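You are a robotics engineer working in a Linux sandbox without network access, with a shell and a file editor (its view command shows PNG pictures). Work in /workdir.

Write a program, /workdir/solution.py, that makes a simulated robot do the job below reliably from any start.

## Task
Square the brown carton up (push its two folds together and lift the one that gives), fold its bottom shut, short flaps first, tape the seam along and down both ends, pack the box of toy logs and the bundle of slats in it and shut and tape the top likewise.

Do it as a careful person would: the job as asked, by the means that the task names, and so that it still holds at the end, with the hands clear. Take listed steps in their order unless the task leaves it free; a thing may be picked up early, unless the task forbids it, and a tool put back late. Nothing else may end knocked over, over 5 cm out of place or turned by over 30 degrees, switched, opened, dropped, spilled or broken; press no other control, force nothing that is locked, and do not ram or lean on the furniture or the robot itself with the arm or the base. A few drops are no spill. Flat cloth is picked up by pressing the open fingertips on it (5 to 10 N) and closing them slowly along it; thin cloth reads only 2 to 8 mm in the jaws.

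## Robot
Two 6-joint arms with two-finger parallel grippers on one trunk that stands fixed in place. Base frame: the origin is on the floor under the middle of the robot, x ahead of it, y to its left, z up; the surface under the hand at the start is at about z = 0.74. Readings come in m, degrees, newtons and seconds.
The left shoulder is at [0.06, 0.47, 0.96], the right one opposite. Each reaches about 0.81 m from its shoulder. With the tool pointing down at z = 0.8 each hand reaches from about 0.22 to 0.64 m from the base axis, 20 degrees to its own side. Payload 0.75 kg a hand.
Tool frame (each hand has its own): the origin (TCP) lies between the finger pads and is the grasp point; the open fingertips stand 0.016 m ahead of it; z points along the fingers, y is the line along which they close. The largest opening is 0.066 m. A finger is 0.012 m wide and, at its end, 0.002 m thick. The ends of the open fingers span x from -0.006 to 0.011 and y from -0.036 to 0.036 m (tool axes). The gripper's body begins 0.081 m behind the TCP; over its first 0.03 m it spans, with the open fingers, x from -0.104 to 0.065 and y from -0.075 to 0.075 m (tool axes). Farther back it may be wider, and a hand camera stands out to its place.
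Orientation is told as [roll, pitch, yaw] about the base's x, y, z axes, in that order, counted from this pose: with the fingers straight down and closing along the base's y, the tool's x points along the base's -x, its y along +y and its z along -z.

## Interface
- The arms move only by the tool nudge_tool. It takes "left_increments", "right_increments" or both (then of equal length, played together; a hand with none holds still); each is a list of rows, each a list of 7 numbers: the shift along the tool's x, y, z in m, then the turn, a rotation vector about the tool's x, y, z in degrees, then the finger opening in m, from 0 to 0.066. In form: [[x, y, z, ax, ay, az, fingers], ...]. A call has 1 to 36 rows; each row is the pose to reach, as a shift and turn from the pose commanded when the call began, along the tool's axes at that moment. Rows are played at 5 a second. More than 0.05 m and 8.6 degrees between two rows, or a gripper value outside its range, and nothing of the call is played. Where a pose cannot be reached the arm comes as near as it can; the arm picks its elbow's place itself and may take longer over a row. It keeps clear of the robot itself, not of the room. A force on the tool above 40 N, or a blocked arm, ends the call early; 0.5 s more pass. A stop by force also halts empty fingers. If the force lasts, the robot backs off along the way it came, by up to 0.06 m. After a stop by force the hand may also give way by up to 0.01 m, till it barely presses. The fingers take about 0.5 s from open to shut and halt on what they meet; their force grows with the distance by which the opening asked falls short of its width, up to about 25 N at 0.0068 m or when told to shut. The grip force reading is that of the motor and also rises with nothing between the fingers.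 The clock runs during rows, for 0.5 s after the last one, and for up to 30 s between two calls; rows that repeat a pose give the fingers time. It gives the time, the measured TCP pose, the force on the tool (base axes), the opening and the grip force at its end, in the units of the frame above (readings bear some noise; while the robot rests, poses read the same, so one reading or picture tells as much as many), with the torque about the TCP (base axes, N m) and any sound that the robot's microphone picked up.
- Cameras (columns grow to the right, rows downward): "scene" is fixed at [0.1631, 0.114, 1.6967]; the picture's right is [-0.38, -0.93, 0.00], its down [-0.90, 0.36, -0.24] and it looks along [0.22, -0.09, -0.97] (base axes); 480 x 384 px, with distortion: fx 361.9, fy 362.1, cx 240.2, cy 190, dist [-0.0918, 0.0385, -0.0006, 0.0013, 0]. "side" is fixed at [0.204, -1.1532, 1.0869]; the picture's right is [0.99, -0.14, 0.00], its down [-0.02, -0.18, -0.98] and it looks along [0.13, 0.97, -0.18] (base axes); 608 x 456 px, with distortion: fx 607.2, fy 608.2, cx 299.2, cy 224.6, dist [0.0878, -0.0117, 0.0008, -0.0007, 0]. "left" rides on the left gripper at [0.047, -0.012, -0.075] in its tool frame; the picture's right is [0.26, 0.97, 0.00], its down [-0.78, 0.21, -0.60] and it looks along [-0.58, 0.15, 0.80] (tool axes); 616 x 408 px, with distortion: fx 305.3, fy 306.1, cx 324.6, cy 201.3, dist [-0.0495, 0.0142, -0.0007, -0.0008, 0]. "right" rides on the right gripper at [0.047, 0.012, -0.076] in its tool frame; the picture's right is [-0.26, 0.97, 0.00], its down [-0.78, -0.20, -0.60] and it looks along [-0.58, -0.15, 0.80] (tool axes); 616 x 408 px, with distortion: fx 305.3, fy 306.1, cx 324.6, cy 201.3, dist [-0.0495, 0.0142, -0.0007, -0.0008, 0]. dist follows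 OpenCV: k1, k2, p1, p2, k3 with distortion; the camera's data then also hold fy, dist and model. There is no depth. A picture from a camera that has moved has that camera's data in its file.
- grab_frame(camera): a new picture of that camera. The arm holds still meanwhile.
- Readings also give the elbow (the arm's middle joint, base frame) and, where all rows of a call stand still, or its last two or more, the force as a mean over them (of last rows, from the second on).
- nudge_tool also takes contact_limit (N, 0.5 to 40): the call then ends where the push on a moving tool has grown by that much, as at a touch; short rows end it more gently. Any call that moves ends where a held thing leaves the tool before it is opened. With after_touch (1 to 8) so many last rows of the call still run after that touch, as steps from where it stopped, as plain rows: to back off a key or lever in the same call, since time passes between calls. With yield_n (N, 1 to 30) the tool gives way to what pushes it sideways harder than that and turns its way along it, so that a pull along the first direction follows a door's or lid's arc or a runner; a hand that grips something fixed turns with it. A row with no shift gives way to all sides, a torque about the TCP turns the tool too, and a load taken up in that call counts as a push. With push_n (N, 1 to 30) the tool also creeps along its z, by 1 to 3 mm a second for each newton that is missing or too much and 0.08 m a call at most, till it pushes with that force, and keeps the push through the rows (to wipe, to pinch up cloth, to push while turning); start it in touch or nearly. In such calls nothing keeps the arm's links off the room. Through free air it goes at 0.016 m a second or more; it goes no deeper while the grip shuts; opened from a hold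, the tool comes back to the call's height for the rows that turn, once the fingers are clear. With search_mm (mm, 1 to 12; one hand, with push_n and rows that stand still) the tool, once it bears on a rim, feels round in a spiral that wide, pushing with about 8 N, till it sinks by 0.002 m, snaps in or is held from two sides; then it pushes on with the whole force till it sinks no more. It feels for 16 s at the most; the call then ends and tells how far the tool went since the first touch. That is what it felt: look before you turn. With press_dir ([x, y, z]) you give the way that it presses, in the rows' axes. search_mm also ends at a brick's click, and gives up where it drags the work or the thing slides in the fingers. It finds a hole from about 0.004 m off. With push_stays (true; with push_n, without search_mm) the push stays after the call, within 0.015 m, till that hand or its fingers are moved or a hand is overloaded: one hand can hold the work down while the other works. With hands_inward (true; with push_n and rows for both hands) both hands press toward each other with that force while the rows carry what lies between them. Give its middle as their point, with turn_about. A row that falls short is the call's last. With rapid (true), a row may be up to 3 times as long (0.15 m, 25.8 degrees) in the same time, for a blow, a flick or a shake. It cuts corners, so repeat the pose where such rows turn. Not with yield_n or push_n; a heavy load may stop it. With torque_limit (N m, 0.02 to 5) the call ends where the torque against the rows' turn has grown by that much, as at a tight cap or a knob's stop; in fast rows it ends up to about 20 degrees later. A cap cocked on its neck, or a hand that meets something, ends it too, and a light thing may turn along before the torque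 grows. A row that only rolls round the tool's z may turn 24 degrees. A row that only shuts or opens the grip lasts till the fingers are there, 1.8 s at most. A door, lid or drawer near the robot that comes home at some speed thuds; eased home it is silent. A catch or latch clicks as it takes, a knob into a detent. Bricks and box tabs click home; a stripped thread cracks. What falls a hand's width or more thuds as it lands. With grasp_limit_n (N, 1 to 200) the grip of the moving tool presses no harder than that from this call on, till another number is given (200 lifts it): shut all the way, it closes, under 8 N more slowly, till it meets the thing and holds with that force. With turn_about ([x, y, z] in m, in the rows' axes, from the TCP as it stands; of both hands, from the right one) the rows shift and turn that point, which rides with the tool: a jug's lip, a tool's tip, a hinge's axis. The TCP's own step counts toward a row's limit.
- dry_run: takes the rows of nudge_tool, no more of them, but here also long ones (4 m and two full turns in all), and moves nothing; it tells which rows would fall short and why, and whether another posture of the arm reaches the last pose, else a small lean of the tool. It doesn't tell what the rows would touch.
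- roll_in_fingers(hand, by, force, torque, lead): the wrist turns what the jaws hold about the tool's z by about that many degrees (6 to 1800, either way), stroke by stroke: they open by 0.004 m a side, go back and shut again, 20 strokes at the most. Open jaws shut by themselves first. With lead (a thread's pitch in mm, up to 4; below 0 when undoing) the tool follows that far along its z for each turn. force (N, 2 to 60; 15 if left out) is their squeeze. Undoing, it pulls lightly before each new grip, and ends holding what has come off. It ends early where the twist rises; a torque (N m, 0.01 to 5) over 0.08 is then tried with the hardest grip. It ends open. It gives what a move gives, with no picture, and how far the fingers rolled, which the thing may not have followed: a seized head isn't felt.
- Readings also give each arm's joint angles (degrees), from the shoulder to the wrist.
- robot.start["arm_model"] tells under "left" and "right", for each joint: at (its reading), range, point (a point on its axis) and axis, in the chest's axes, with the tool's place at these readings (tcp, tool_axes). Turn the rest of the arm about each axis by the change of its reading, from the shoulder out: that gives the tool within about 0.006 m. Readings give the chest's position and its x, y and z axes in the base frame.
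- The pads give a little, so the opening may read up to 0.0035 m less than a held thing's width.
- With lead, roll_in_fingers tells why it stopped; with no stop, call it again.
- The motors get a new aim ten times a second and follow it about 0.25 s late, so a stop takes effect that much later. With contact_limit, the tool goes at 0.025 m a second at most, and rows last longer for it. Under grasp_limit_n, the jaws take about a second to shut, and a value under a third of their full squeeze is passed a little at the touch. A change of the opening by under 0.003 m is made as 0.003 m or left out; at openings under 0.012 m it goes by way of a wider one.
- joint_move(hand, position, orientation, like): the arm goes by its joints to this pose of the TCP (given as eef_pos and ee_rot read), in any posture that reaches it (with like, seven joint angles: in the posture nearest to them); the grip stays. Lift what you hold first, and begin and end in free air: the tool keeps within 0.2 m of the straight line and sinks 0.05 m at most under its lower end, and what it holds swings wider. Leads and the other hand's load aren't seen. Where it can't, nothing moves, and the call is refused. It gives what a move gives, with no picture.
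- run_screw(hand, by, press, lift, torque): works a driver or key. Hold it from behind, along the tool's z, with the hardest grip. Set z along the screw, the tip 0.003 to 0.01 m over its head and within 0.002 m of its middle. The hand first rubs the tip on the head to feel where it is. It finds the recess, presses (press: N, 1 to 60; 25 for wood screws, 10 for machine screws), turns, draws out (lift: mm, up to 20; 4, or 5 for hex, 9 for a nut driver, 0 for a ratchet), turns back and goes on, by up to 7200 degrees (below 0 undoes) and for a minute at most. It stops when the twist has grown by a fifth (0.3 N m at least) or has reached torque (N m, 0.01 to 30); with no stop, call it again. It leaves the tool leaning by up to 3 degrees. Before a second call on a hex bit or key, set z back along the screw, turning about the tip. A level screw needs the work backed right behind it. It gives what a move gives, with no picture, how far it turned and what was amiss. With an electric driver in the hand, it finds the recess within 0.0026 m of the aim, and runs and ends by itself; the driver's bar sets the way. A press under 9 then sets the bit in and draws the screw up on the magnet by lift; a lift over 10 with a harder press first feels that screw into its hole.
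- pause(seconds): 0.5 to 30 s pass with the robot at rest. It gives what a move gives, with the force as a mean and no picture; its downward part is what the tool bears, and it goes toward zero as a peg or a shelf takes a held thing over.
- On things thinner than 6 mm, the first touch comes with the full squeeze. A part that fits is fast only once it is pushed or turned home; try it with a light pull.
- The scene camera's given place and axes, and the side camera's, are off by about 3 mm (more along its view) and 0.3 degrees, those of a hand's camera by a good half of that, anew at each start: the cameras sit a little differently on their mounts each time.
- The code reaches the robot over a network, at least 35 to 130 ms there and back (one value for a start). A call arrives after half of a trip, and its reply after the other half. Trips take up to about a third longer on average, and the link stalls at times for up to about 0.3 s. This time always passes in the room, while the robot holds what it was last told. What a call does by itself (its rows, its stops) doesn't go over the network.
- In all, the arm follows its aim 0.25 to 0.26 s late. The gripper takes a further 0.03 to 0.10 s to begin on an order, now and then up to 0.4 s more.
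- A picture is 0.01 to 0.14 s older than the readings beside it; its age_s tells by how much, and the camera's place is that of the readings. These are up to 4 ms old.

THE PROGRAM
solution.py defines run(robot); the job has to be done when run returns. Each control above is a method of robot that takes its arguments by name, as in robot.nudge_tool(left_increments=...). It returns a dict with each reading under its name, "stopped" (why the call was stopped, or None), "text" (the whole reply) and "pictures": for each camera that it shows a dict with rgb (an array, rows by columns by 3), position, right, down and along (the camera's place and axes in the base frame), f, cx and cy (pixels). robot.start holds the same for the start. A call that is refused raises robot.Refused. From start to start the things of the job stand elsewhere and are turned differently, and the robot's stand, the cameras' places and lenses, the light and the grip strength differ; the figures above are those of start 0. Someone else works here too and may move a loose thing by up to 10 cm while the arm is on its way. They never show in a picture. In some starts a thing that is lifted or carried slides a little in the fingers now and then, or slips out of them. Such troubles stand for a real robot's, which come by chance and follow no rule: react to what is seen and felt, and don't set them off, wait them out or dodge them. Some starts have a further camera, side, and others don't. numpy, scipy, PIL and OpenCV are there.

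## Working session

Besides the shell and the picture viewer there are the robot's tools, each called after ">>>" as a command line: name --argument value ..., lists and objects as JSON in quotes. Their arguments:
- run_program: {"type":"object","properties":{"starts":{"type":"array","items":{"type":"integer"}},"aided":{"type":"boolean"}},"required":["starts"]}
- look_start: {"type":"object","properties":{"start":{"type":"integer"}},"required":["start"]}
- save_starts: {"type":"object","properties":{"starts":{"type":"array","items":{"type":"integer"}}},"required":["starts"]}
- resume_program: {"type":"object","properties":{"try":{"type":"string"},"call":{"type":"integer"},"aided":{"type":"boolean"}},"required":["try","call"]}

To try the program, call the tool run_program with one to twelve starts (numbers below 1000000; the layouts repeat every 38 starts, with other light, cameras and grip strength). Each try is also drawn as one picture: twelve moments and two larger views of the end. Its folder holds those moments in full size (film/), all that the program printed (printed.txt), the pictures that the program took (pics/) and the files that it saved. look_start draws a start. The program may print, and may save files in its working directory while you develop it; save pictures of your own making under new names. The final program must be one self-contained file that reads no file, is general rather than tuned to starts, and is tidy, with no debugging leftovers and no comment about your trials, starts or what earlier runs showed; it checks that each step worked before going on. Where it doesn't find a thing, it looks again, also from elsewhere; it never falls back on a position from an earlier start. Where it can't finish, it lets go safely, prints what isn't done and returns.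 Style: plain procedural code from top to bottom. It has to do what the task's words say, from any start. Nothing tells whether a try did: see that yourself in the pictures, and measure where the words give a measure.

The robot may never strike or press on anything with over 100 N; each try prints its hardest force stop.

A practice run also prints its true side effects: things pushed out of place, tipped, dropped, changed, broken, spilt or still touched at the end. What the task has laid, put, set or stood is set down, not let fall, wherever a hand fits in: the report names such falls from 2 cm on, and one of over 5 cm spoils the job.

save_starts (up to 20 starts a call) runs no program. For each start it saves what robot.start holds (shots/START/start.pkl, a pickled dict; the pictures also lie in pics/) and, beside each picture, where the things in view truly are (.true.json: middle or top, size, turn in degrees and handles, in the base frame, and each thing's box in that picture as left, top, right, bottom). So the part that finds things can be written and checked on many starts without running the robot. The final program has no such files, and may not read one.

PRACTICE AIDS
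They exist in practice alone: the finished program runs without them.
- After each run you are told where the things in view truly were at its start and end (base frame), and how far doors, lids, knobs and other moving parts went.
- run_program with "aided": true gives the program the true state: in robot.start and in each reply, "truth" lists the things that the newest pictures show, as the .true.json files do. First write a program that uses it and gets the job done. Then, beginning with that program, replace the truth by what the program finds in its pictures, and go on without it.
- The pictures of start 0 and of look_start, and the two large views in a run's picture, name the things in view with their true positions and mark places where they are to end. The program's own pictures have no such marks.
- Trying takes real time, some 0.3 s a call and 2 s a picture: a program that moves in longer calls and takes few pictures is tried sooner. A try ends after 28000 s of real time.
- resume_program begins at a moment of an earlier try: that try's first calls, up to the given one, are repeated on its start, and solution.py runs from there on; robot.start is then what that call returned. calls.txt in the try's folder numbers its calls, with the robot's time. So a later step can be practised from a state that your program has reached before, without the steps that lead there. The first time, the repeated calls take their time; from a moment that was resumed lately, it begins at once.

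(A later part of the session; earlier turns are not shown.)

```bash
cd /workdir; cat src/core.py
```

```text
import re
from collections import namedtuple

import cv2
import numpy as np
from scipy.optimize import minimize
from scipy.spatial.transform import Rotation as Rot

HANDS = ("left", "right")
CAMERAS = ("scene", *HANDS)
SIDE = {"left": -1, "right": 1}
X, Y, UP = np.eye(3)
TOOL_DOWN = np.diag([-1.0, 1.0, -1.0])
TOOL_IN_WRIST = np.array([[0.0, 0.0, 1.0], [0.0, 1.0, 0.0], [-1.0, 0.0, 0.0]])
UPPER_ARM, UPPER_BEND, FOREARM, HAND = 0.3059, 11.23, 0.3, 0.1997
JOINT_LOW = np.array([-175, -104, 13, -173, -103, -173])
JOINT_HIGH = np.array([175, 69, 176, 173, 124, 173])
NEUTRAL = (10.0, -5.0, 95.0, 0.0, 80.0, 0.0)
OPEN = 0.066
HAND_POINTS = np.array([(x, y, z) for xs, ys, zs in (((0.002,), (-0.036, 0.036), (0.016, -0.02, -0.05)),
                                                     ((-0.03, 0.03), (-0.075, -0.025, 0.025, 0.075), (-0.081, -0.14)),
                                                     ((-0.104, -0.07, 0.065), (-0.025, 0.025), (-0.078, -0.115)),
                                                     ((-0.035, 0.035), (-0.035, 0.035), (-0.2,)))
                        for x in xs for y in ys for z in zs])
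SLACK = np.array([0.17, 0.3, 0.48, 0.15, 0.27, 0.2])
SAG = np.array([[0, 0, 0], [1.055, 0.754, 0.181], [0, 0.401, 0.035], [0, 0, 0.545], [0, 0, 0.29], [0, 0, 0]])
LOAD_SAG = np.array([0, 1.15, 0.5, 3.5, 2.3, 3.0])
SOFTNESS = np.array([0.26, 0.3, 0.18, 0.7, 0.2, 3.0])
S = {}


class Unfinished(Exception):
    pass


def unit(v):
    return np.asarray(v, float) / np.linalg.norm(v)


def turn(axis, degrees):
    return cv2.Rodrigues(unit(axis) * np.radians(degrees))[0]


def level(heading):
    return np.array([np.cos(np.radians(heading)), np.sin(np.radians(heading)), 0.0])


def heading_of(v):
    return float(np.degrees(np.arctan2(v[1], v[0])))


def wrap(angle, period=360):
    return (angle + period / 2) % period - period / 2


def aim(heading, dip, roll=0.0):
    """Tool axes with the fingers pointing along heading, dip degrees below the horizon."""
    return turn(UP, heading) @ turn(Y, dip - 90) @ TOOL_DOWN @ turn(UP, roll)


def shoulder(h):
    return np.array([0.06, -0.47 * SIDE[h], 0.96])


def links(h, q):
    """The axes of the six joints, the directions of upper arm, forearm and hand, and the tool's axes."""
    s = SIDE[h]
    waist = turn(UP, s * q[0])
    fore = waist @ turn(Y, q[1] + q[2] - 90) @ turn(X, s * q[3])
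    hand = fore @ turn(Y, q[4]) @ turn(X, s * q[5])
    joints = np.array([s * UP, waist[:, 1], waist[:, 1], s * fore[:, 0], fore[:, 1], s * hand[:, 0]])
    return joints, np.array([waist @ turn(Y, q[1] + UPPER_BEND) @ UP, fore[:, 0], hand[:, 0]]), hand @ TOOL_IN_WRIST


def forward(h, q):
    _, limbs, axes = links(h, q)
    return shoulder(h) + np.array([UPPER_ARM, FOREARM, HAND]) @ limbs, axes


def sag(h, q):
    """By how many degrees each joint gives under the weight of the arm and of what the hand carries."""
    joints, limbs, axes = links(h, q)
    levers = SAG @ limbs
    if S["load"][h] is not None:
        from_wrist = HAND * limbs[2] + axes @ S["load"][h]
        from_elbow = from_wrist + FOREARM * limbs[1]
        from_shoulder = from_elbow + UPPER_ARM * limbs[0]
        levers += LOAD_SAG[:, None] * np.array([from_shoulder] * 2 + [from_elbow] + [from_wrist] * 3)
    return np.sum(joints * np.cross(UP, levers), axis=1)


def strain(h, q, push):
    """By how many degrees each joint has to be led on for the tool to push with the given force."""
    joints, limbs, _ = links(h, q)
    levers = np.cumsum((np.array([[UPPER_ARM], [FOREARM], [HAND]]) * limbs)[::-1], axis=0)[[2, 2, 1, 0, 0, 0]]
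    return SOFTNESS * np.sum(joints * np.cross(levers, push), axis=1)


def inverse(h, p, axes, near):
    """Joint angles for a tool pose, nearest to the given ones; None if the arm is too short."""
    s = SIDE[h]
    w = p - HAND * axes[:, 2] - shoulder(h)
    d = np.linalg.norm(w)
    if d >= UPPER_ARM + FOREARM:
        return None
    lift = np.degrees(np.arcsin(w[2] / d) + np.arccos((UPPER_ARM ** 2 + d * d - FOREARM ** 2) / (2 * UPPER_ARM * d)))
    bend = np.degrees(np.arccos((UPPER_ARM ** 2 + FOREARM ** 2 - d * d) / (2 * UPPER_ARM * FOREARM)))
    arm = [s * heading_of(w), 90 - lift - UPPER_BEND, 180 - bend + UPPER_BEND]
    m = (turn(UP, s * arm[0]) @ turn(Y, arm[1] + arm[2] - 90)).T @ axes @ TOOL_IN_WRIST.T
    a, b, c = np.degrees([np.arctan2(m[1, 0], -m[2, 0]), np.arccos(np.clip(m[0, 0], -1, 1)), np.arctan2(m[0, 1], m[0, 2])])
    ways = [np.array(arm + [s * a, b, s * c]), np.array(arm + [s * a + 180, -b, s * c + 180])]
    ways = sorted((near + wrap(q - near) for q in ways), key=lambda q: np.abs(q - near).sum())
    return ways[0] if within(h, ways[0]) or abs(near[4]) > 20 else wrap(ways[1])


def note(reply):
    """Keeps a reply's readings, with the tool poses corrected by the joints' offsets."""
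    for h in HANDS:
        if h + "_eef_pos" in reply:
            axes = Rot.from_euler("xyz", reply[h + "_ee_rot"], degrees=True).as_matrix() @ TOOL_DOWN
            S["read"][h] = (np.array(reply[h + "_eef_pos"]), axes)
            S["joints"][h] = np.delete(reply[h + "_joint angles"], 2)
            S["at"][h] = true_pose(h, S["read"][h], S["joints"][h], S["offset"][h])
            S["force"][h] = np.array(reply[h + "_ft_force"])
            S["width"][h] = reply[h + "_gripper_width"]
    S["heard"] += reply.get("heard", "")
    S["views"] = None
    return reply


def true_pose(h, read, joints, offset):
    (p0, r0), (p1, r1) = forward(h, joints), forward(h, joints + offset)
    return read[0] + p1 - p0, r1 @ r0.T @ read[1]


def begin(robot):
    S.update(robot=robot, read={}, at={}, joints={}, force={}, width={}, heard="", things={}, cast={}, packed=[], way_back=None,
             mount={camera: np.zeros(6) for camera in CAMERAS},
             offset={h: np.zeros(6) for h in HANDS}, lead={h: np.zeros(6) for h in HANDS},
             grip={h: OPEN for h in HANDS}, push={h: np.zeros(3) for h in HANDS}, load={h: None for h in HANDS})
    note(robot.start)
    S["sent"] = dict(S["read"])
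    S["goal"] = dict(S["joints"])
    S["cmd"] = dict(S["at"])


def set_offsets(h, offset):
    S["goal"][h] = S["goal"][h] + offset - S["offset"][h]
    S["offset"][h] = np.array(offset, float)
    S["cmd"][h] = forward(h, S["goal"][h])
    S["at"][h] = true_pose(h, S["read"][h], S["joints"][h], S["offset"][h])


def between(a, b, t):
    swing = Rot.from_matrix(a[1].T @ b[1]).as_rotvec()
    return (a[0] + (b[0] - a[0]) * t, a[1] @ Rot.from_rotvec(swing * t).as_matrix(),
            *(u + (v - u) * t for u, v in zip(a[2:], b[2:])))


def gap(a, b):
    return np.linalg.norm(b[0] - a[0]), np.degrees(Rot.from_matrix(a[1].T @ b[1]).magnitude())


def within(h, q):
    return q is not None and np.all(JOINT_LOW < q - S["offset"][h]) and np.all(q - S["offset"][h] < JOINT_HIGH)


def plan_rows(h, poses):
    """Turns true poses into rows of (joints, lead against the joints' friction, pose to send, opening)."""
    q, lead, rows = S["goal"][h], S["lead"][h], []
    for p, axes, grip, push in poses:
        new = inverse(h, p, axes, q)
        if not within(h, new):
            raise Unfinished(f"the {h} hand can't reach {np.round(p, 3)}")
        give = sag(h, new)
        slack = SLACK + np.eye(6)[1] * 0.6 * abs(give[1])
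        lead = np.clip(lead + 8 * (new - q), -slack, slack)
        q = new
        rows.append((q, lead, forward(h, q - S["offset"][h] - give + lead + strain(h, q, push)), grip, push))
    return rows


def play(rows):
    """Plays planned rows and keeps track of where the command lies afterwards."""
    for k in range(0, len(next(iter(rows.values()))), 36):
        part = {h: r[k:k + 36] for h, r in rows.items()}
        args = {}
        for h, r in part.items():
            p0, r0 = S["sent"][h]
            args[h + "_increments"] = [
                [*map(float, r0.T @ (p - p0)), *map(float, Rot.from_matrix(r0.T @ axes).as_rotvec(degrees=True)),
                 float(np.clip(grip, 0, OPEN))] for _, _, (p, axes), grip, _ in r]
        reply = note(S["robot"].nudge_tool(**args))
        short = next((f"{key}: {text}" for key, text in reply.items() if "out of reach" in key
                      and max(map(float, re.findall(r"short by ([\d.]+) m", text)), default=1) > 0.012), None)
        if reply["stopped"] or short:
            for h in HANDS if reply["stopped"] else part:
                rest_at(h, S["joints"][h] + S["offset"][h])
            raise Unfinished(reply["stopped"] or short)
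        for h, r in part.items():
            S["goal"][h], S["lead"][h], S["sent"][h], S["grip"][h], S["push"][h] = r[-1]
            S["cmd"][h] = forward(h, S["goal"][h])
            S["goal"][h] = inverse(h, *S["cmd"][h], S["joints"][h] + S["offset"][h])


def rest_at(h, q):
    """Notes that the command lies where it holds the arm at these true joint angles."""
    S["goal"][h], S["cmd"][h], S["sent"][h] = q, forward(h, q), forward(h, q - S["offset"][h] - sag(h, q))
    S["lead"][h], S["push"][h] = np.zeros(6), np.zeros(3)


def move(left=None, right=None, step=0.03, swing=7.0):
    """Takes one or both hands along straight lines through (position, axes[, opening[, push]]) poses."""
    paths = {h: [p] if isinstance(p, tuple) else list(p) for h, p in zip(HANDS, (left, right)) if p is not None}
    last = {h: (*S["cmd"][h], S["grip"][h], S["push"][h]) for h in paths}
    poses = {h: [] for h in paths}
    for k in range(max(map(len, paths.values()))):
        goal = {}
        for h, path in paths.items():
            w = path[min(k, len(path) - 1)]
            w = (*w, None, np.zeros(3)) if len(w) == 2 else (*w, np.zeros(3))[:4]
            goal[h] = tuple(old if new is None else np.asarray(new, float) for old, new in zip(last[h], w))
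        n = max(int(max(np.divide(gap(last[h], goal[h]), (step, swing)).max(),
                        np.linalg.norm(goal[h][3] - last[h][3]) / 8) - 1e-6) + 1 for h in paths)
        for h in paths:
            poses[h] += [between(last[h], goal[h], (i + 1) / n) for i in range(n)]
        last = goal
    rows = {h: plan_rows(h, poses[h]) for h in paths}
    for h in rows:
        sent = [S["sent"][h]] + [row[2] for row in rows[h]]
        if step > 0.002 and any(d > 0.048 or a > 8.4 for d, a in map(gap, sent, sent[1:])):
            return move(left, right, 0.7 * step, 0.7 * swing)
    play(rows)


def follow(h, q, poses):
    """The joint angles along a path begun in posture q, or None where a joint leaves its range or has to race."""
    way, last = [q], poses[0]
    for pose in poses[1:]:
        d, a = gap(last, pose)
        n = int(max(d / 0.02, a / 6)) + 1
        for i in range(n):
            way.append(inverse(h, *between(last[:2], pose[:2], (i + 1) / n), way[-1]))
            if not within(h, way[-1]) or np.abs(way[-1] - way[-2]).max() > 45:
                return None
        last = pose
    return np.array(way)


def posture(h, poses, spare=0.5):
    """The joint angles at the first pose from which the arm gets through the others best, or None."""
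    q = inverse(h, *poses[0][:2], np.zeros(6))
    options = []
    for start in [] if q is None else (q, wrap(q * [1, 1, 1, 1, -1, 1] + [0, 0, 0, 180, 0, 180])):
        way = follow(h, start, poses) if within(h, start) else None
        if way is not None:
            room = np.minimum(way - S["offset"][h] - JOINT_LOW, JOINT_HIGH - way + S["offset"][h])
            if room.min() > spare:
                cost = np.abs(start - S["goal"][h]).max() - 8 * min(room[:, 3:].min(), 25) + 60 * (start[4] < 0)
                options.append((cost, start))
    return min(options, key=lambda option: option[0])[1] if options else None


def reaches(h, poses, spare=0.5):
    return posture(h, poses, spare) is not None


def glide(h, q):
    """Turns all joints evenly to these angles."""
    steps = int(np.abs(q - S["goal"][h]).max() / 6) + 2
    move(**{h: [forward(h, angles) for angles in np.linspace(S["goal"][h], q, steps)[1:]]}, step=0.04, swing=8)


def swing_to(h, q):
    """Takes an arm by its joints to these joint angles; tells whether the robot found a way."""
    p, axes = forward(h, q - S["offset"][h] - sag(h, q))
    try:
        reply = note(S["robot"].joint_move(
            hand=h, position=p.tolist(), like=np.insert(q, 2, 0).tolist(),
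            orientation=Rot.from_matrix(axes @ TOOL_DOWN).as_euler("xyz", degrees=True).tolist()))
    except S["robot"].Refused:
        return False
    if reply["stopped"]:
        for hand in HANDS:
            rest_at(hand, S["joints"][hand] + S["offset"][hand])
        raise Unfinished(reply["stopped"])
    rest_at(h, q)
    return True


def jump(h, *poses):
    """Takes a hand through free air to the first pose, in a posture that suits the ones to follow."""
    q = posture(h, poses)
    if q is None:
        raise Unfinished(f"the {h} hand can't reach {np.round(poses[0][0], 3)} and go on from there")
    way = follow(h, S["goal"][h], [S["cmd"][h], poses[0]])
    if way is not None and np.abs(way[-1] - q).max() < 1 and np.abs(np.diff(way, axis=0)).max() < 20:
        move(**{h: poses[0]}, step=0.04, swing=8)
    elif swing_to(h, q) or swing_to(h, np.array(NEUTRAL)) and swing_to(h, q):
        move(**{h: poses[0]})
    else:
        raise Unfinished(f"the {h} arm finds no way to {np.round(poses[0][0], 3)}")


def hand_points(poses):
    return np.concatenate([pose[0] + HAND_POINTS @ pose[1].T for pose in poses])


def clearance(points, without=None):
    """How near the points come to the things that have been seen."""
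    return min((np.abs((points - centre) @ axes) - size / 2).max(axis=1).min()
               for name, (centre, axes, size) in S["things"].items() if name != without)


def at(point, axes, part, *opening):
    """The tool pose that brings a part of the hand, given in the tool's axes, to a point."""
    return (point - axes @ part, axes, *opening)


def where(h, part):
    return S["at"][h][0] + S["at"][h][1] @ part


def shifted(pose, by):
    return (pose[0] + by, *pose[1:])


def pressing(pose, newtons):
    return (*pose[:3], -UP * newtons)


def both(path, **options):
    """Moves both hands along the path that a function gives for each."""
    move(**{h: path(h) for h in HANDS}, **options)
```

```bash
cd /workdir; cat src/job.py
```

```text
TIP_FRONT, TIP_END, TIP_BACK = (np.array([x, 0, 0.016]) for x in (-0.003, 0.0045, 0.008))
ROLLER = np.array([0.2325, -0.0345, 0])
GUN_WIDTH = 0.022
GUN_MIDDLE = np.array([0.094, 0.018, 0])
GUN_GRIP = (np.array([0.036, 0, -0.011]), aim(0, 55, 180))
GUN_HANGING = (GUN_GRIP[0], turn(Y, -13.5) @ GUN_GRIP[1])
GUN_UPRIGHT = np.array([[0, 0, 1.0], [0, 1, 0], [-1, 0, 0]])
GUN_ALOFT = (0, -8, 85, 0, 70)
FOOT_SLIDE = ([20, 75], [0, 45])
TAPING_PLACES = ((np.array([0.362, -0.138, TABLE]), 134), (np.array([0.395, -0.145, TABLE]), 134))
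PACKING_PLACES = ((np.array([0.367, -0.09, TABLE]), 116), (np.array([0.4, -0.08, TABLE]), 114))


def spot(box, along, across=0, height=0):
    """A point given in mm to the left of, behind and above the reference point of a carton (point, heading)."""
    return box[0] + (level(box[1]) * along + level(box[1] - 90) * across + UP * height) / 1000


def inward(h, box):
    return box[1] + 90 - 90 * SIDE[h]


def from_end(h, box, along, across, height, opening=66, dip=45, part=TIP_BACK):
    """A hand that comes from its own end of the carton, its fingertips that many mm from the middle."""
    return at(spot(box, -SIDE[h] * along, across, height), aim(inward(h, box), dip), part, opening / 1000)


def raised(box, z):
    return np.array([box[0][0], box[0][1], z]), box[1]


def partway(a, b, t):
    return a[0] + (b[0] - a[0]) * t, a[1] + (b[1] - a[1]) * t


def apart(a, b, distance, angle):
    return np.linalg.norm((a[0] - b[0])[:2]) > distance or abs(wrap(a[1] - b[1], 180)) > angle


def get_ready(path):
    """Takes both hands to the start of their paths and makes sure that the carton is still where it was."""
    for h in HANDS:
        jump(h, *path(h))
    box = S["carton"]
    *point, heading = locate([look(camera) for camera in CAMERAS], box.parts, box[1] + np.arange(-30, 31, 10), (*box[0][:2], box[1]))
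    if apart((np.array([*point, TABLE]), heading), box, 0.014, 7):
        raise Unfinished("the carton has been moved")


def folding_pose(h, flat, wall, squeeze=0, press=0, gap=0):
    """Where a hand has its fold when the short walls have risen to the given angle.

    The left hand backs its fold near the table. The right fingertips sit in the notch of theirs and press along the
    wall, which keeps the carton's foot from sliding."""
    cos, sin, _ = level(wall)
    slide = np.interp(wall, *FOOT_SLIDE)
    if h == "left":
        dip = np.interp(wall, [10, 60, 90], [72, 64, 42])
        along, height = 103 + 4 * sin - slide, 12 * level(dip)[0] - 1 + np.interp(wall, [60, 90], [0, 26])
    else:
        dip = np.interp(wall, [20, 90, 138], [66, 70, 80])
        along, height = 103 + 140 * cos + 3 * sin + slide, 140 * sin + np.interp(wall, [12, 45], [0, 2])
    inwards = SIDE[h] * level(flat[1])
    return (*from_end(h, flat, along + gap, 0, height, 55, dip, TIP_FRONT),
            squeeze * inwards + (h == "right") * press * (cos * inwards - sin * UP))


def squaring_path(h, flat, start=2):
    walls = [wall for wall in (20, 60, 90, 138)[:4 - (h == "left")] if wall > start]
    path = [folding_pose(h, flat, start, gap=12), *(folding_pose(h, flat, wall) for wall in walls)]
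    return [shifted(path[0], UP * 0.1), *path]


def can_square(flat, spare):
    """Whether both arms get through squaring up and standing up a carton that lies there."""
    standing = standing_paths((spot(flat, -52), flat[1] + 2))
    return all(clearance(hand_points(squaring_path(h, flat))) > 0.002 * spare
               and reaches(h, squaring_path(h, flat), 1 + spare) and reaches(h, standing[h], 1 + spare) for h in HANDS)


def dragging_pose(h, flat, height, newtons=0):
    return pressing(at(spot(flat, -70 - SIDE[h] * 100, 0, height), aim(SIDE[h] * 70, 60), TIP_END, 0.0), newtons)


def better_place(flat):
    """The nearest free place where the flat carton can be worked on."""
    shifts = (0, -0.02, 0.02, -0.04, 0.04, -0.07, 0.07, -0.11, 0.11)
    options = [(np.hypot(dx, dy) + 0.001 * abs(by), (spot(flat, -70) + [dx, dy, 0] + 0.07 * level(flat[1] + by), flat[1] + by))
               for dx in shifts for dy in shifts for by in np.array([0, 0.5, 1]) * (92 - flat[1])]
    for _, goal in sorted(options, key=lambda option: option[0]):
        outline = np.array([spot(goal, along, across, 5) for along in range(-245, 106, 25) for across in range(-115, 116, 23)])
        if goal[0][0] > S["work"][0][0] and clearance(outline) > 0 and can_square(goal, 4):
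            return goal
    raise Unfinished("there is no room to square the carton up")


def drag_flat(flat, goal):
    pose = dragging_pose
    get_ready(lambda h: [pose(h, flat, 120), pose(h, flat, 12), pose(h, goal, 12)])
    both(lambda h: pose(h, flat, 30), step=0.02)
    both(lambda h: pose(h, flat, 12, 6), step=0.006)
    both(lambda h: [pose(h, partway(flat, goal, t), 12, 6) for t in (0.25, 0.5, 0.75, 1)], step=0.008)
    both(lambda h: pose(h, goal, 120), step=0.02)


def open_tube(tube):
    """Pushes the two folds together, lifts the right one and bends the creases over until they stay square."""
    def fold(*states):
        both(lambda h: [folding_pose(h, flat, *state) for state in states], step=0.005)
        return np.linalg.norm(where("left", TIP_FRONT) - where("right", TIP_FRONT))
    start = 2 if tube.wall < 12 else tube.wall
    flat = (spot(tube, np.interp(start, *FOOT_SLIDE)), tube[1])
    get_ready(lambda h: squaring_path(h, flat, start))
    both(lambda h: shifted(folding_pose(h, flat, start, gap=12), UP * 0.02))
    span = fold((start, 0, 0, 12), (start,), (start, 12 if start < 20 else 4))
    if start < 12 and not any(fold((15, squeeze)) < span - 0.0017 for squeeze in (16, 20, 24)):
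        fold((2, 10), (2, 0, 0, 12))
        raise Unfinished("the folds of the carton don't give")
    fold(*(state for state in ((20, 15), (30, 10), (45, 5, 4), (60, 3, 8), (75, 2, 12), (90, 2, 12)) if state[0] > start))
    move(left=from_end("left", flat, 145, 0, 170, 66, 45), step=0.02)
    move(right=[folding_pose("right", flat, wall, 0, 12) for wall in (100, 110, 120, 130, 138)], step=0.005)
    move(right=[shifted(folding_pose("right", flat, wall, gap=gap), UP * 0.004)
                for wall, gap in ((138, 0), (125, 4), (110, 8), (90, 12), (75, 15))], step=0.008)
    move(right=shifted(folding_pose("right", flat, 75, gap=30), UP * 0.06), step=0.02)


def clamp_pose(h, box, spin, dip, gap):
    """The shut left hand is a pivot on its end wall; the open right hand is spun about the carton's long axis."""
    if h == "left":
        axes = aim(min(box[1] - 180, -80), np.interp(box[0][2] - TABLE, [0.06, 0.11], [38, 30]), 45)
        return at(spot(box, 112 + gap), axes, TIP_END, 0.0)
    axes = turn(level(box[1]), spin) @ aim(inward(h, box), dip)
    return at(spot(box, -109 - gap - 5.5 * abs(np.sin(np.radians(dip)))), axes, TIP_END, OPEN)


def carrying_paths(start, goal, spins, dips, lift, swerve=0, squeeze=12):
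    """For each hand: down beside the carton, onto its end wall, up, round and down to the goal, and away."""
    paths = {}
    for h in HANDS:
        before, after = clamp_pose(h, start, spins[0], dips[0], 25), clamp_pose(h, goal, spins[1], dips[1], 25)
        paths[h] = [shifted(before, UP * 0.14), before, clamp_pose(h, start, spins[0], dips[0], -squeeze)]
        for t in np.linspace(0, 1, 13):
            point, heading = partway(start, goal, t)
            box = raised((point, heading + swerve * np.sin(np.pi * t)), lift)
            paths[h].append(clamp_pose(h, box, np.interp(t, [0, 1], spins), np.interp(t, [0, 1], dips), -squeeze))
        paths[h] += [clamp_pose(h, goal, spins[1], dips[1], -squeeze), after,
                     shifted(clamp_pose(h, goal, spins[1], dips[1], 25), UP * 0.2)]
    return paths


def carry(paths):
    """Clamps the carton between its end walls, takes it along the paths and sets it down."""
    get_ready(paths.get)
    both(lambda h: paths[h][1], step=0.02)
    both(lambda h: paths[h][2], step=0.005)
    both(lambda h: paths[h][3:-3], step=0.012, swing=5)
    both(lambda h: paths[h][-3:-1], step=0.006)
    both(lambda h: paths[h][-1], step=0.025)


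def standing_paths(tube):
    point, heading = S["work"]
    goal = (spot((point + X * 0.006, heading), 0, 15, 114), heading - 4)
    return carrying_paths(raised(tube, TABLE + 0.089), goal, (30, 120), (32, -38), TABLE + 0.18, -5)


def square_up():
    """Opens the flat carton into a square tube and stands that on end, bottom up."""
    if find_carton(survey(), INVERTED):
        return True
    tube = seek_carton()
    for name in PARTS:
        note_thing(name, seek(name, find_thing, name))
    if tube.wall > 70:
        carry(standing_paths((spot(tube, -75 / np.tan(np.radians(tube.wall))), tube[1])))
    elif tube.wall > 12 or can_square(tube, 0):
        open_tube(tube)
    else:
        drag_flat(tube, better_place(tube))


def turn_over():
    """Turns the carton onto its taped bottom."""
    if S["turned"]:
        return bool(seek_carton(UPRIGHT))
    box = seek_carton(INVERTED)
    if apart(box, S["work"], 0.03, 10):
        return slide(box, S["work"], INVERTED)
    start, goal = raised(box, TABLE + 0.111), raised(S["packing"], TABLE + 0.054)
    carry(carrying_paths(start, goal, (182, -2), (-40, 40), TABLE + 0.195, -6))
    S["turned"] = True


def slide(box, goal, top):
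    height = TABLE + (0.112 if top == INVERTED else 0.06)
    carry(carrying_paths(raised(box, height), raised(goal, height), (0, 0), (42, 42), height, squeeze=4))


def astride(h, lid, finger, along, across, height, roll, opening, newtons=0, dip=45):
    """A hand astride the long flap on its left, placed by its inner (-1) or outer (1) fingertip."""
    part = np.array([0.008 if finger < 0 else 0.002, finger * opening / 2000, 0.016])
    point = spot(lid, -SIDE[h] * along, -SIDE[h] * across, height)
    return pressing(at(point, aim(inward(h, lid), dip, roll), part, opening / 1000), newtons)


def fold_short_flaps(lid, depth):
    """Pushes each short flap in with two fingertips, which also keeps the carton square."""
    def path(*rows):
        return lambda h: [pressing(from_end(h, lid, along, 0, z, 56), newtons) for along, z, newtons in rows]
    get_ready(lambda h: [*path((160, 110, 0), (135, 50, 0))(h), astride(h, lid, -1, 89, 32, -10, 90, 66)])
    both(path((135, 50, 0)), step=0.02)
    both(path((107, 50, 0), (87, 42, 0), (77, 24, 1), (77, 5, 4), (82, -depth, 7)), step=0.006)
    both(path((82, 10, 0), (100, 35, 0), (135, 50, 0)), step=0.012)


def fold_long_flaps(lid):
    """One finger of each hand keeps a short flap down while the other rolls a long flap over it."""
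    def path(finger, *rows):
        return lambda h: [astride(h, lid, finger, *row) for row in rows]
    both(path(-1, (135, 34, 50, 0, 66), (100, 34, 40, 0, 66), (86, 32, 24, 15, 66)), step=0.015)
    both(path(-1, (86, 32, 5, 25, 66, 2), (89, 32, -10, 30, 66, 10), (89, 32, -10, 40, 66, 20)), step=0.006)
    both(path(-1, (89, 32, -8, 55, 66, 22), (89, 32, -7, 65, 66, 22), (89, 32, -6, 75, 62, 22), (89, 32, -6, 90, 52, 22)),
         step=0.003, swing=3)
    for h in HANDS[::-1]:
        move(**{h: path(1, (54, 33, 29, 90, 54, 9, 56), (57, 34, 28, 90, 60, 6, 65), (62, 35, 24, 90, 66, 6, 72))(h)},
             step=0.004, swing=3)
        move(**{h: astride(h, lid, 1, 62, 34, 2, 90, 66, 14, 74)}, step=0.005)
    move(left=[astride("left", lid, 1, 62, 36, 45, 90, 66, 0, 74), astride("left", lid, 1, 70, 36, 75, 90, 66, 0, 65),
               from_end("left", lid, 70, 12, 75, dip=50), from_end("left", lid, 60, 12, 50, dip=50)], step=0.015)
    move(left=[from_end("left", lid, 58, 10, 25, dip=50), pressing(from_end("left", lid, 58, 3, 2, dip=50), 14)], step=0.006)
    move(right=[astride("right", lid, 1, 62, 34, 30, 90, 66, 0, 74), astride("right", lid, 1, 160, 32, 100, 90, 66, 0, 60)], step=0.015)


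def hold_flaps(lid):
    """Presses long flaps that have sprung up down again, with a finger of the left hand on each."""
    path = [from_end("left", lid, along, 0, z, dip=50) for along, z in ((90, 130), (60, 60), (58, 25), (58, 2))]
    get_ready({"left": path, "right": [LOOKOUTS[0]["right"]]}.get)
    move(left=path[1], step=0.015)
    move(left=[path[2], pressing(path[3], 14)], step=0.006)


def gun_pose(lid, along, height, lean, across=0):
    """The tool pose for the gun's roller at that place over the seam, its handle leaning ahead by lean degrees."""
    grip, axes = S["gun"]
    gun = turn(UP, lid[1] + 90) @ turn(X, lean) @ GUN_UPRIGHT
    return spot(lid, along, across, height) + gun @ (grip - ROLLER), gun @ axes


def handle_pose(gun, grip):
    return gun[0] + turn(UP, gun[1]) @ grip[0], turn(UP, gun[1]) @ grip[1]


def gun_path(gun, grip):
    """Down to the gun's handle; the hand comes in turned, since the wrist can't follow the arm's own plane here."""
    for twist in (0, -4, 4, -8, 8, -12, 12):
        for lead in (-20, 20):
            hold = handle_pose((gun[0], gun[1] + twist), grip)
            path = [shifted(handle_pose((gun[0], gun[1] + twist + lead), grip), UP * 0.18), shifted(hold, UP * 0.04), hold]
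            if reaches("right", path, 4):
                return path
    raise Unfinished("the right hand can't reach the tape gun's place")


def roll_aloft(*poses):
    """Gets to the first pose by way of a posture in which the wrist is free to roll with the gun in hand."""
    q = posture("right", poses)
    if q is None:
        raise Unfinished("the right hand can't take the tape gun along its way")
    if abs(q[5] - S["goal"]["right"][5]) > 90:
        glide("right", np.array([*GUN_ALOFT, S["goal"]["right"][5]]))
        glide("right", np.array([*GUN_ALOFT, q[5]]))
    jump("right", *poses)


def holds(h, width):
    return abs(S["width"][h] - width) < 0.005


def take_gun():
    """Picks the tape gun up by its handle; after a miss or a slip it looks again."""
    gun = S["gun_place"]
    for _ in range(5):
        path = gun_path(gun, GUN_GRIP)
        move(right=(None, None, OPEN))
        roll_aloft(*path)
        gun, expected = find_thing([look("right"), look("scene")], GUN), gun
        if gun is None:
            break
        if apart(gun, expected, 0.02, 10):
            continue
        S["gun_home"], path = S["gun_home"] or gun, gun_path(gun, GUN_GRIP)
        roll_aloft(*path)
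        try:
            move(right=path[1:], step=0.014)
            move(right=[(*path[2], 0.0)] * 4)
            if holds("right", GUN_WIDTH):
                S["gun"], S["load"]["right"] = GUN_HANGING, GUN_GRIP[1].T @ (GUN_MIDDLE - GUN_GRIP[0])
                move(right=[path[1], path[0], shifted(path[0], UP * 0.1)], step=0.014)
        except Unfinished as trouble:
            print(f"Trouble with the tape gun: {trouble}")
        if holds("right", GUN_WIDTH):
            return
        S["load"]["right"] = None
        move(right=[(None, None, OPEN)] * 3 + [shifted(S["cmd"]["right"], UP * 0.04), path[0]], step=0.014)
        swing_to("right", S["goal"]["right"])
    raise Unfinished("the tape gun can't be picked up")


def note_grip():
    """Sees from outside how the gun sits in the fingers."""
    def grip(along, aside, deep, pivot, pry):
        return GUN_HANGING[0] + [along, aside, deep], turn(Y, pivot) @ turn(UP, -pry) @ GUN_HANGING[1]

    def build(*values):
        point, axes = grip(*values)
        axes = S["at"]["right"][1] @ axes.T
        return placed([*GUN_PARTS, ("card", drum(*ROLLER[:2] * 1000, 13, (-24, 24)))], S["at"]["right"][0] - axes @ point, axes)
    if not holds("right", GUN_WIDTH):
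        raise Unfinished("the tape gun is no longer held")
    S["gun"] = grip(*fit([look("scene"), look("left")], build, [(0, 0, 0, pivot, 0) for pivot in (0, -8, 8)],
                         [0.005, 0.002, 0.003, 3, 2], [0.008, 0.002, 0.003, 5, 1]))


def lay_gun_down():
    """Puts the gun back where it lay; held level, it hangs with its handle against the palm."""
    path = gun_path(S["gun_home"], (S["gun"][0], GUN_HANGING[1]))
    roll_aloft(shifted(path[0], UP * 0.1), *path)
    move(right=path[:2], step=0.016)
    move(right=shifted(path[2], UP * 0.002), step=0.005)
    S["load"]["right"], S["gun"] = None, GUN_HANGING
    move(right=[(*path[2], OPEN)] * 3 + path[1::-1], step=0.016)
    roll_aloft(LOOKOUTS[0]["right"])


def side_hold(lid, height):
    return at(spot(lid, 35, 56, height), aim(lid[1] + 132, 50), TIP_BACK, 0.0)


def taping_path(lid):
    return [gun_pose(lid, *row) for row in
            ((-175, 60, -25), (-145, -40, -48), (-110, 10, -25), (100, 0, -10), (116, 0, 65), (104, -44, 65))]


def tape_seam(lid):
    """Rolls tape up the right end, along the seam and down the left end, and cuts it there."""
    def roll(*rows, **options):
        S["heard"] = ""
        move(right=[gun_pose(lid, *row) for row in rows], **{"step": 0.005, "swing": 3, **options})
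    roll_aloft(*taping_path(lid))
    note_grip()
    roll((-160, 10, -40), (-145, -40, -48), step=0.015, swing=4)
    note_grip()
    roll((-108, -40, -48))
    roll((-108, -15, -48), (-108, 5, -45), (-108, 17, -35))
    roll((-106, 24, -28), (-98, 24, -20), (-92, 12, -14), (-86, 2, -10), (-80, -2, -10), (-5, -2, -10))
    if "rip" not in S["heard"]:
        raise Unfinished("the tape hasn't taken hold")
    move(left=[from_end("left", lid, 60, 0, 30), from_end("left", lid, 80, 30, 40, 0), side_hold(lid, 40)], step=0.012, swing=5)
    move(left=side_hold(lid, -20), step=0.006)
    roll((90, -2, -10))
    roll((106, 0, 0), (116, -2, 10), (117, -4, 25), (116, 0, 65))
    roll((110, -2, 65), (106, -44, 65))
    if "rip" not in S["heard"]:
        roll((108, -10, 65), (99, -10, 65), (99, -44, 65))
    roll((106, -43, 45), (108, -43, 30))
    roll((135, -38, 22), (140, 50, 15), step=0.01)
    move(right=[gun_pose(lid, 60, 80, 0), gun_pose(lid, -170, 90, -20)], step=0.025)
    note_grip()
    move(left=[side_hold(lid, 40), from_end("left", lid, 170, 0, 120, 66, 50)], step=0.02)


def close_side(top):
    """Folds the upper flaps shut, the short ones first, and tapes their seam."""
    box = seek_carton(top)
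    if box.flaps.min() > 70:
        return True
    lid = raised(box, TABLE + top / 1000)
    if apart(box, S["work"], 0.018, 8) or not reaches("right", taping_path((lid[0], lid[1] - 2)), 4):
        return slide(box, S["work"], top)
    note_thing(GUN, find_thing(survey(), GUN) or S["gun_place"])
    if box.flaps[:2].min() < 30:
        fold_short_flaps(lid, 12 if top == INVERTED else 3)
        fold_long_flaps(lid)
    else:
        hold_flaps(lid)
    jump("right", LOOKOUTS[0]["right"])
    box = find_carton([look("scene"), look("right")], top)
    if box is None or box.flaps[:2].min() < 70:
        raise Unfinished("the long flaps aren't down")
    take_gun()
    tape_seam(raised(box, lid[0][2] + 0.002))
    lay_gun_down()


def splay_flaps():
    """Bends the two long flaps outwards, so that a hand fits between them."""
    def pose(h, angle, radius=56, newtons=0):
        sin, cos = np.sin(np.radians(angle)), np.cos(np.radians(angle))
        return (*from_end(h, lid, 0, -SIDE[h] * (72 + radius * sin - 5 * cos), radius * cos + 4 * sin, 0, 56, TIP_END),
                -SIDE[h] * newtons * level(lid[1] - 90))
    box = seek_carton(UPRIGHT)
    if box.flaps[:2].max() < -8:
        return True
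    if apart(box, S["packing"], 0.03, 12):
        return slide(box, S["packing"], UPRIGHT)
    lid = raised(box, TABLE + UPRIGHT / 1000)
    get_ready(lambda h: [from_end(h, lid, 150, -SIDE[h] * 50, 150, 0, 56), pose(h, -20, 110), pose(h, 45)])
    both(lambda h: [from_end(h, lid, 0, -SIDE[h] * 50, z, 0, 56, TIP_END) for z in (110, 54)], step=0.015)
    both(lambda h: [pose(h, 0), *(pose(h, angle, 56, 4) for angle in (15, 30, 47))], step=0.005)
    both(lambda h: [pose(h, angle) for angle in (25, -5)], step=0.01)
    both(lambda h: [from_end(h, lid, along, -SIDE[h] * 60, z, 0, 56, TIP_END) for along, z in ((0, 110), (190, 160))], step=0.02)


def picking_path(name, thing, way_in):
    """The left hand's poses above one of the goods, in front of it and on it, or None where it can't get there."""
    options = []
    for heading in (thing[1], thing[1] + 180):
        hold = at(raised(thing, TABLE + SIZES[name][2] - 0.014)[0] + level(heading) * 0.004, aim(heading, 59), TIP_END)
        above = shifted(hold, UP * 0.18 - 0.05 * unit(hold[0] - shoulder("left")))
        path = [above, shifted(hold, -0.11 * hold[1][:, 2]), hold, shifted(hold, UP * 0.05), above]
        room = clearance(hand_points(path), name)
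        if room > 0 and reaches("left", path + way_in):
            options.append((gap(hold, way_in[-1])[1] - 4000 * min(room, 0.02), path))
    return min(options, key=lambda option: option[0])[1] if options else None


def drag_goods(name, thing, way_in):
    """Draws one of the goods over the table with a fingertip, to where the left hand can take it."""
    def pose(point, height, newtons=0):
        return pressing(at(point + UP * height, aim(heading_of(point - shoulder("left")) - 18, 47), TIP_END, 0.0), newtons)

    def merit(goal):
        outline = np.array([spot(goal, along * SIZES[name][0], 0, -10) for along in range(-500, 501, 100)])
        free = clearance(outline, name) > SIZES[name][1] / 2 + 0.005
        return 2 * free + (picking_path(name, goal, way_in) is not None) - np.linalg.norm(goal[0] - top[0])
    top = raised(thing, TABLE + SIZES[name][2])
    goals = [(np.array([x, y, top[0][2]]), thing[1]) for x in (0.36, 0.41, 0.46, 0.51) for y in (0.13, 0.17)]
    way = max((goal for goal in goals if apart(goal, top, 0.03, 90)), key=merit)[0] - top[0]
    start = top[0] - 0.007 * unit(way)
    end = start + unit(way) * min(np.linalg.norm(way), 0.12)
    above = pose(start - 0.05 * unit(start - shoulder("left")), 0.16)
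    jump("left", above, pose(start, 0), pose(end, 0))
    move(left=pose(start, 0.02), step=0.02)
    move(left=[pose(start, 0, 5), pose(end, 0, 5)], step=0.006)
    move(left=pose(end, 0.2), step=0.02)


def pack(name, floor):
    """Takes one of the goods from the table and sets it down in the carton, on what lies there that many mm high."""
    box = seek_carton(UPRIGHT)
    if seen_inside(survey(), box, name):
        S["packed"].append(name)
        S["things"].pop(name)
        return True
    if apart(box, S["packing"], 0.03, 12):
        return slide(box, S["packing"], UPRIGHT)
    rest = floor + SIZES[name][2] * 1000 - 14
    way_in = [from_end("left", box, along, 0, z, 0, 59, TIP_END) for along, z in
              ((110, 215), (30, 205), (-24, 140), (-24, rest + 25), (-24, rest))]
    S["things"]["carton"] = (spot(box, 0, 0, 82), turn(UP, box[1]), np.array([0.22, 0.15, 0.164]))
    S["things"]["flaps"] = (spot(box, 0, 0, 145), turn(UP, box[1]), np.array([0.21, 0.185, 0.035]))
    goods = {key: note_thing(key, seek(key, find_thing, key)) for key in SIZES if key not in S["packed"]}
    path = picking_path(name, goods[name], way_in)
    if path is None:
        return drag_goods(name, goods[name], way_in)
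    jump("left", (*path[0], OPEN), *path, *way_in)
    move(left=path[1])
    seen = find_thing([look("left"), look("scene")], name)
    if seen is None or apart(seen, goods[name], 0.015, 8):
        raise Unfinished(f"the {name} has been moved")
    path = picking_path(name, seen, way_in) or path
    move(left=between(path[1], path[2], 0.6), step=0.02)
    move(left=path[2], step=0.008)
    move(left=[(*path[2], 0.0)] * 4)
    width = S["width"]["left"]
    S["way_back"] = path[::-1][:3]
    if width < SIZES[name][2] - 0.005:
        raise Unfinished(f"the fingers have missed the {name}")
    move(left=[*path[3:], *way_in[:2]], step=0.02, swing=6)
    if not holds("left", width):
        raise Unfinished(f"the {name} has slipped")
    move(left=way_in[2:4], step=0.012, swing=3)
    move(left=shifted(way_in[-1], -UP * 0.003), step=0.006)
    S["way_back"], loose = None, min(width + 0.017, OPEN)
    move(left=[(*way_in[-1][:2], loose)] * 3 + [(*pose[:2], loose) for pose in way_in[-2::-1]], step=0.016, swing=4)


def get_bearings():
    """Calibrates arms and cameras and chooses the places for taping and packing, as near as the table's edge allows."""
    calibrate()
    note_casts(survey())
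    far = ramp(table_front(survey()), 0.265, 0.3)
    S.update(work=partway(*TAPING_PLACES, far), packing=partway(*PACKING_PLACES, far), gun=GUN_HANGING, gun_home=None, turned=False)
    return True


def lift_clear(h):
    """Draws a hand back and up, as far as the arm allows."""
    p, axes = S["cmd"][h]
    back = (p - 0.015 * axes[:, 2] * [1, 1, 0] + 0.015 * UP, axes)
    for height, pull in ((1.06, 0), (1.06, 0.05), (1.0, 0.05), (1.0, 0.1), (0.95, 0.1)):
        up = shifted(back, UP * max(height - back[0][2], 0) + pull * unit((shoulder(h) - p) * [1, 1, 0]))
        if follow(h, S["goal"][h], [S["cmd"][h], back, up]) is not None:
            return move(**{h: [back, up]}, step=0.015)


def let_go():
    """After a trouble: puts back what the hands hold and takes them clear of the work."""
    for h in HANDS[::-1]:
        lift_clear(h)
    if S["load"]["right"] is not None and S["width"]["right"] > 0.01:
        lay_gun_down()
    if S["way_back"] and S["width"]["left"] > 0.01:
        jump("left", *S["way_back"])
        move(left=[*S["way_back"], *[(None, None, OPEN)] * 3, *S["way_back"][::-1]], step=0.012)
    S["load"]["right"] = S["way_back"] = None


def achieve(step, *args):
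    """Repeats a step, which looks first and then acts, until it finds that there is nothing left to do."""
    for _ in range(8):
        try:
            if step(*args):
                return True
        except (Unfinished, S["robot"].Refused) as trouble:
            print(f"Trouble: {trouble}")
            for _ in range(3):
                try:
                    let_go()
                    break
                except (Unfinished, S["robot"].Refused) as trouble:
                    print(f"Trouble while letting go: {trouble}")
    return False


STEPS = (("calibrating", get_bearings),
         ("squaring the carton up", square_up),
         ("shutting and taping its bottom", close_side, INVERTED),
         ("turning it over", turn_over),
         ("spreading its top flaps", splay_flaps),
         ("packing the toy logs", pack, LOGS, 8),
         ("packing the slats", pack, SLATS, 50),
         ("shutting and taping its top", close_side, UPRIGHT))


def run(robot):
    begin(robot)
    for k, (_, step, *args) in enumerate(STEPS):
        if not achieve(step, *args):
            print("Not done:", ", ".join(words for words, *_ in STEPS[k:]))
            return
    print("The carton is packed, shut and taped.")
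```

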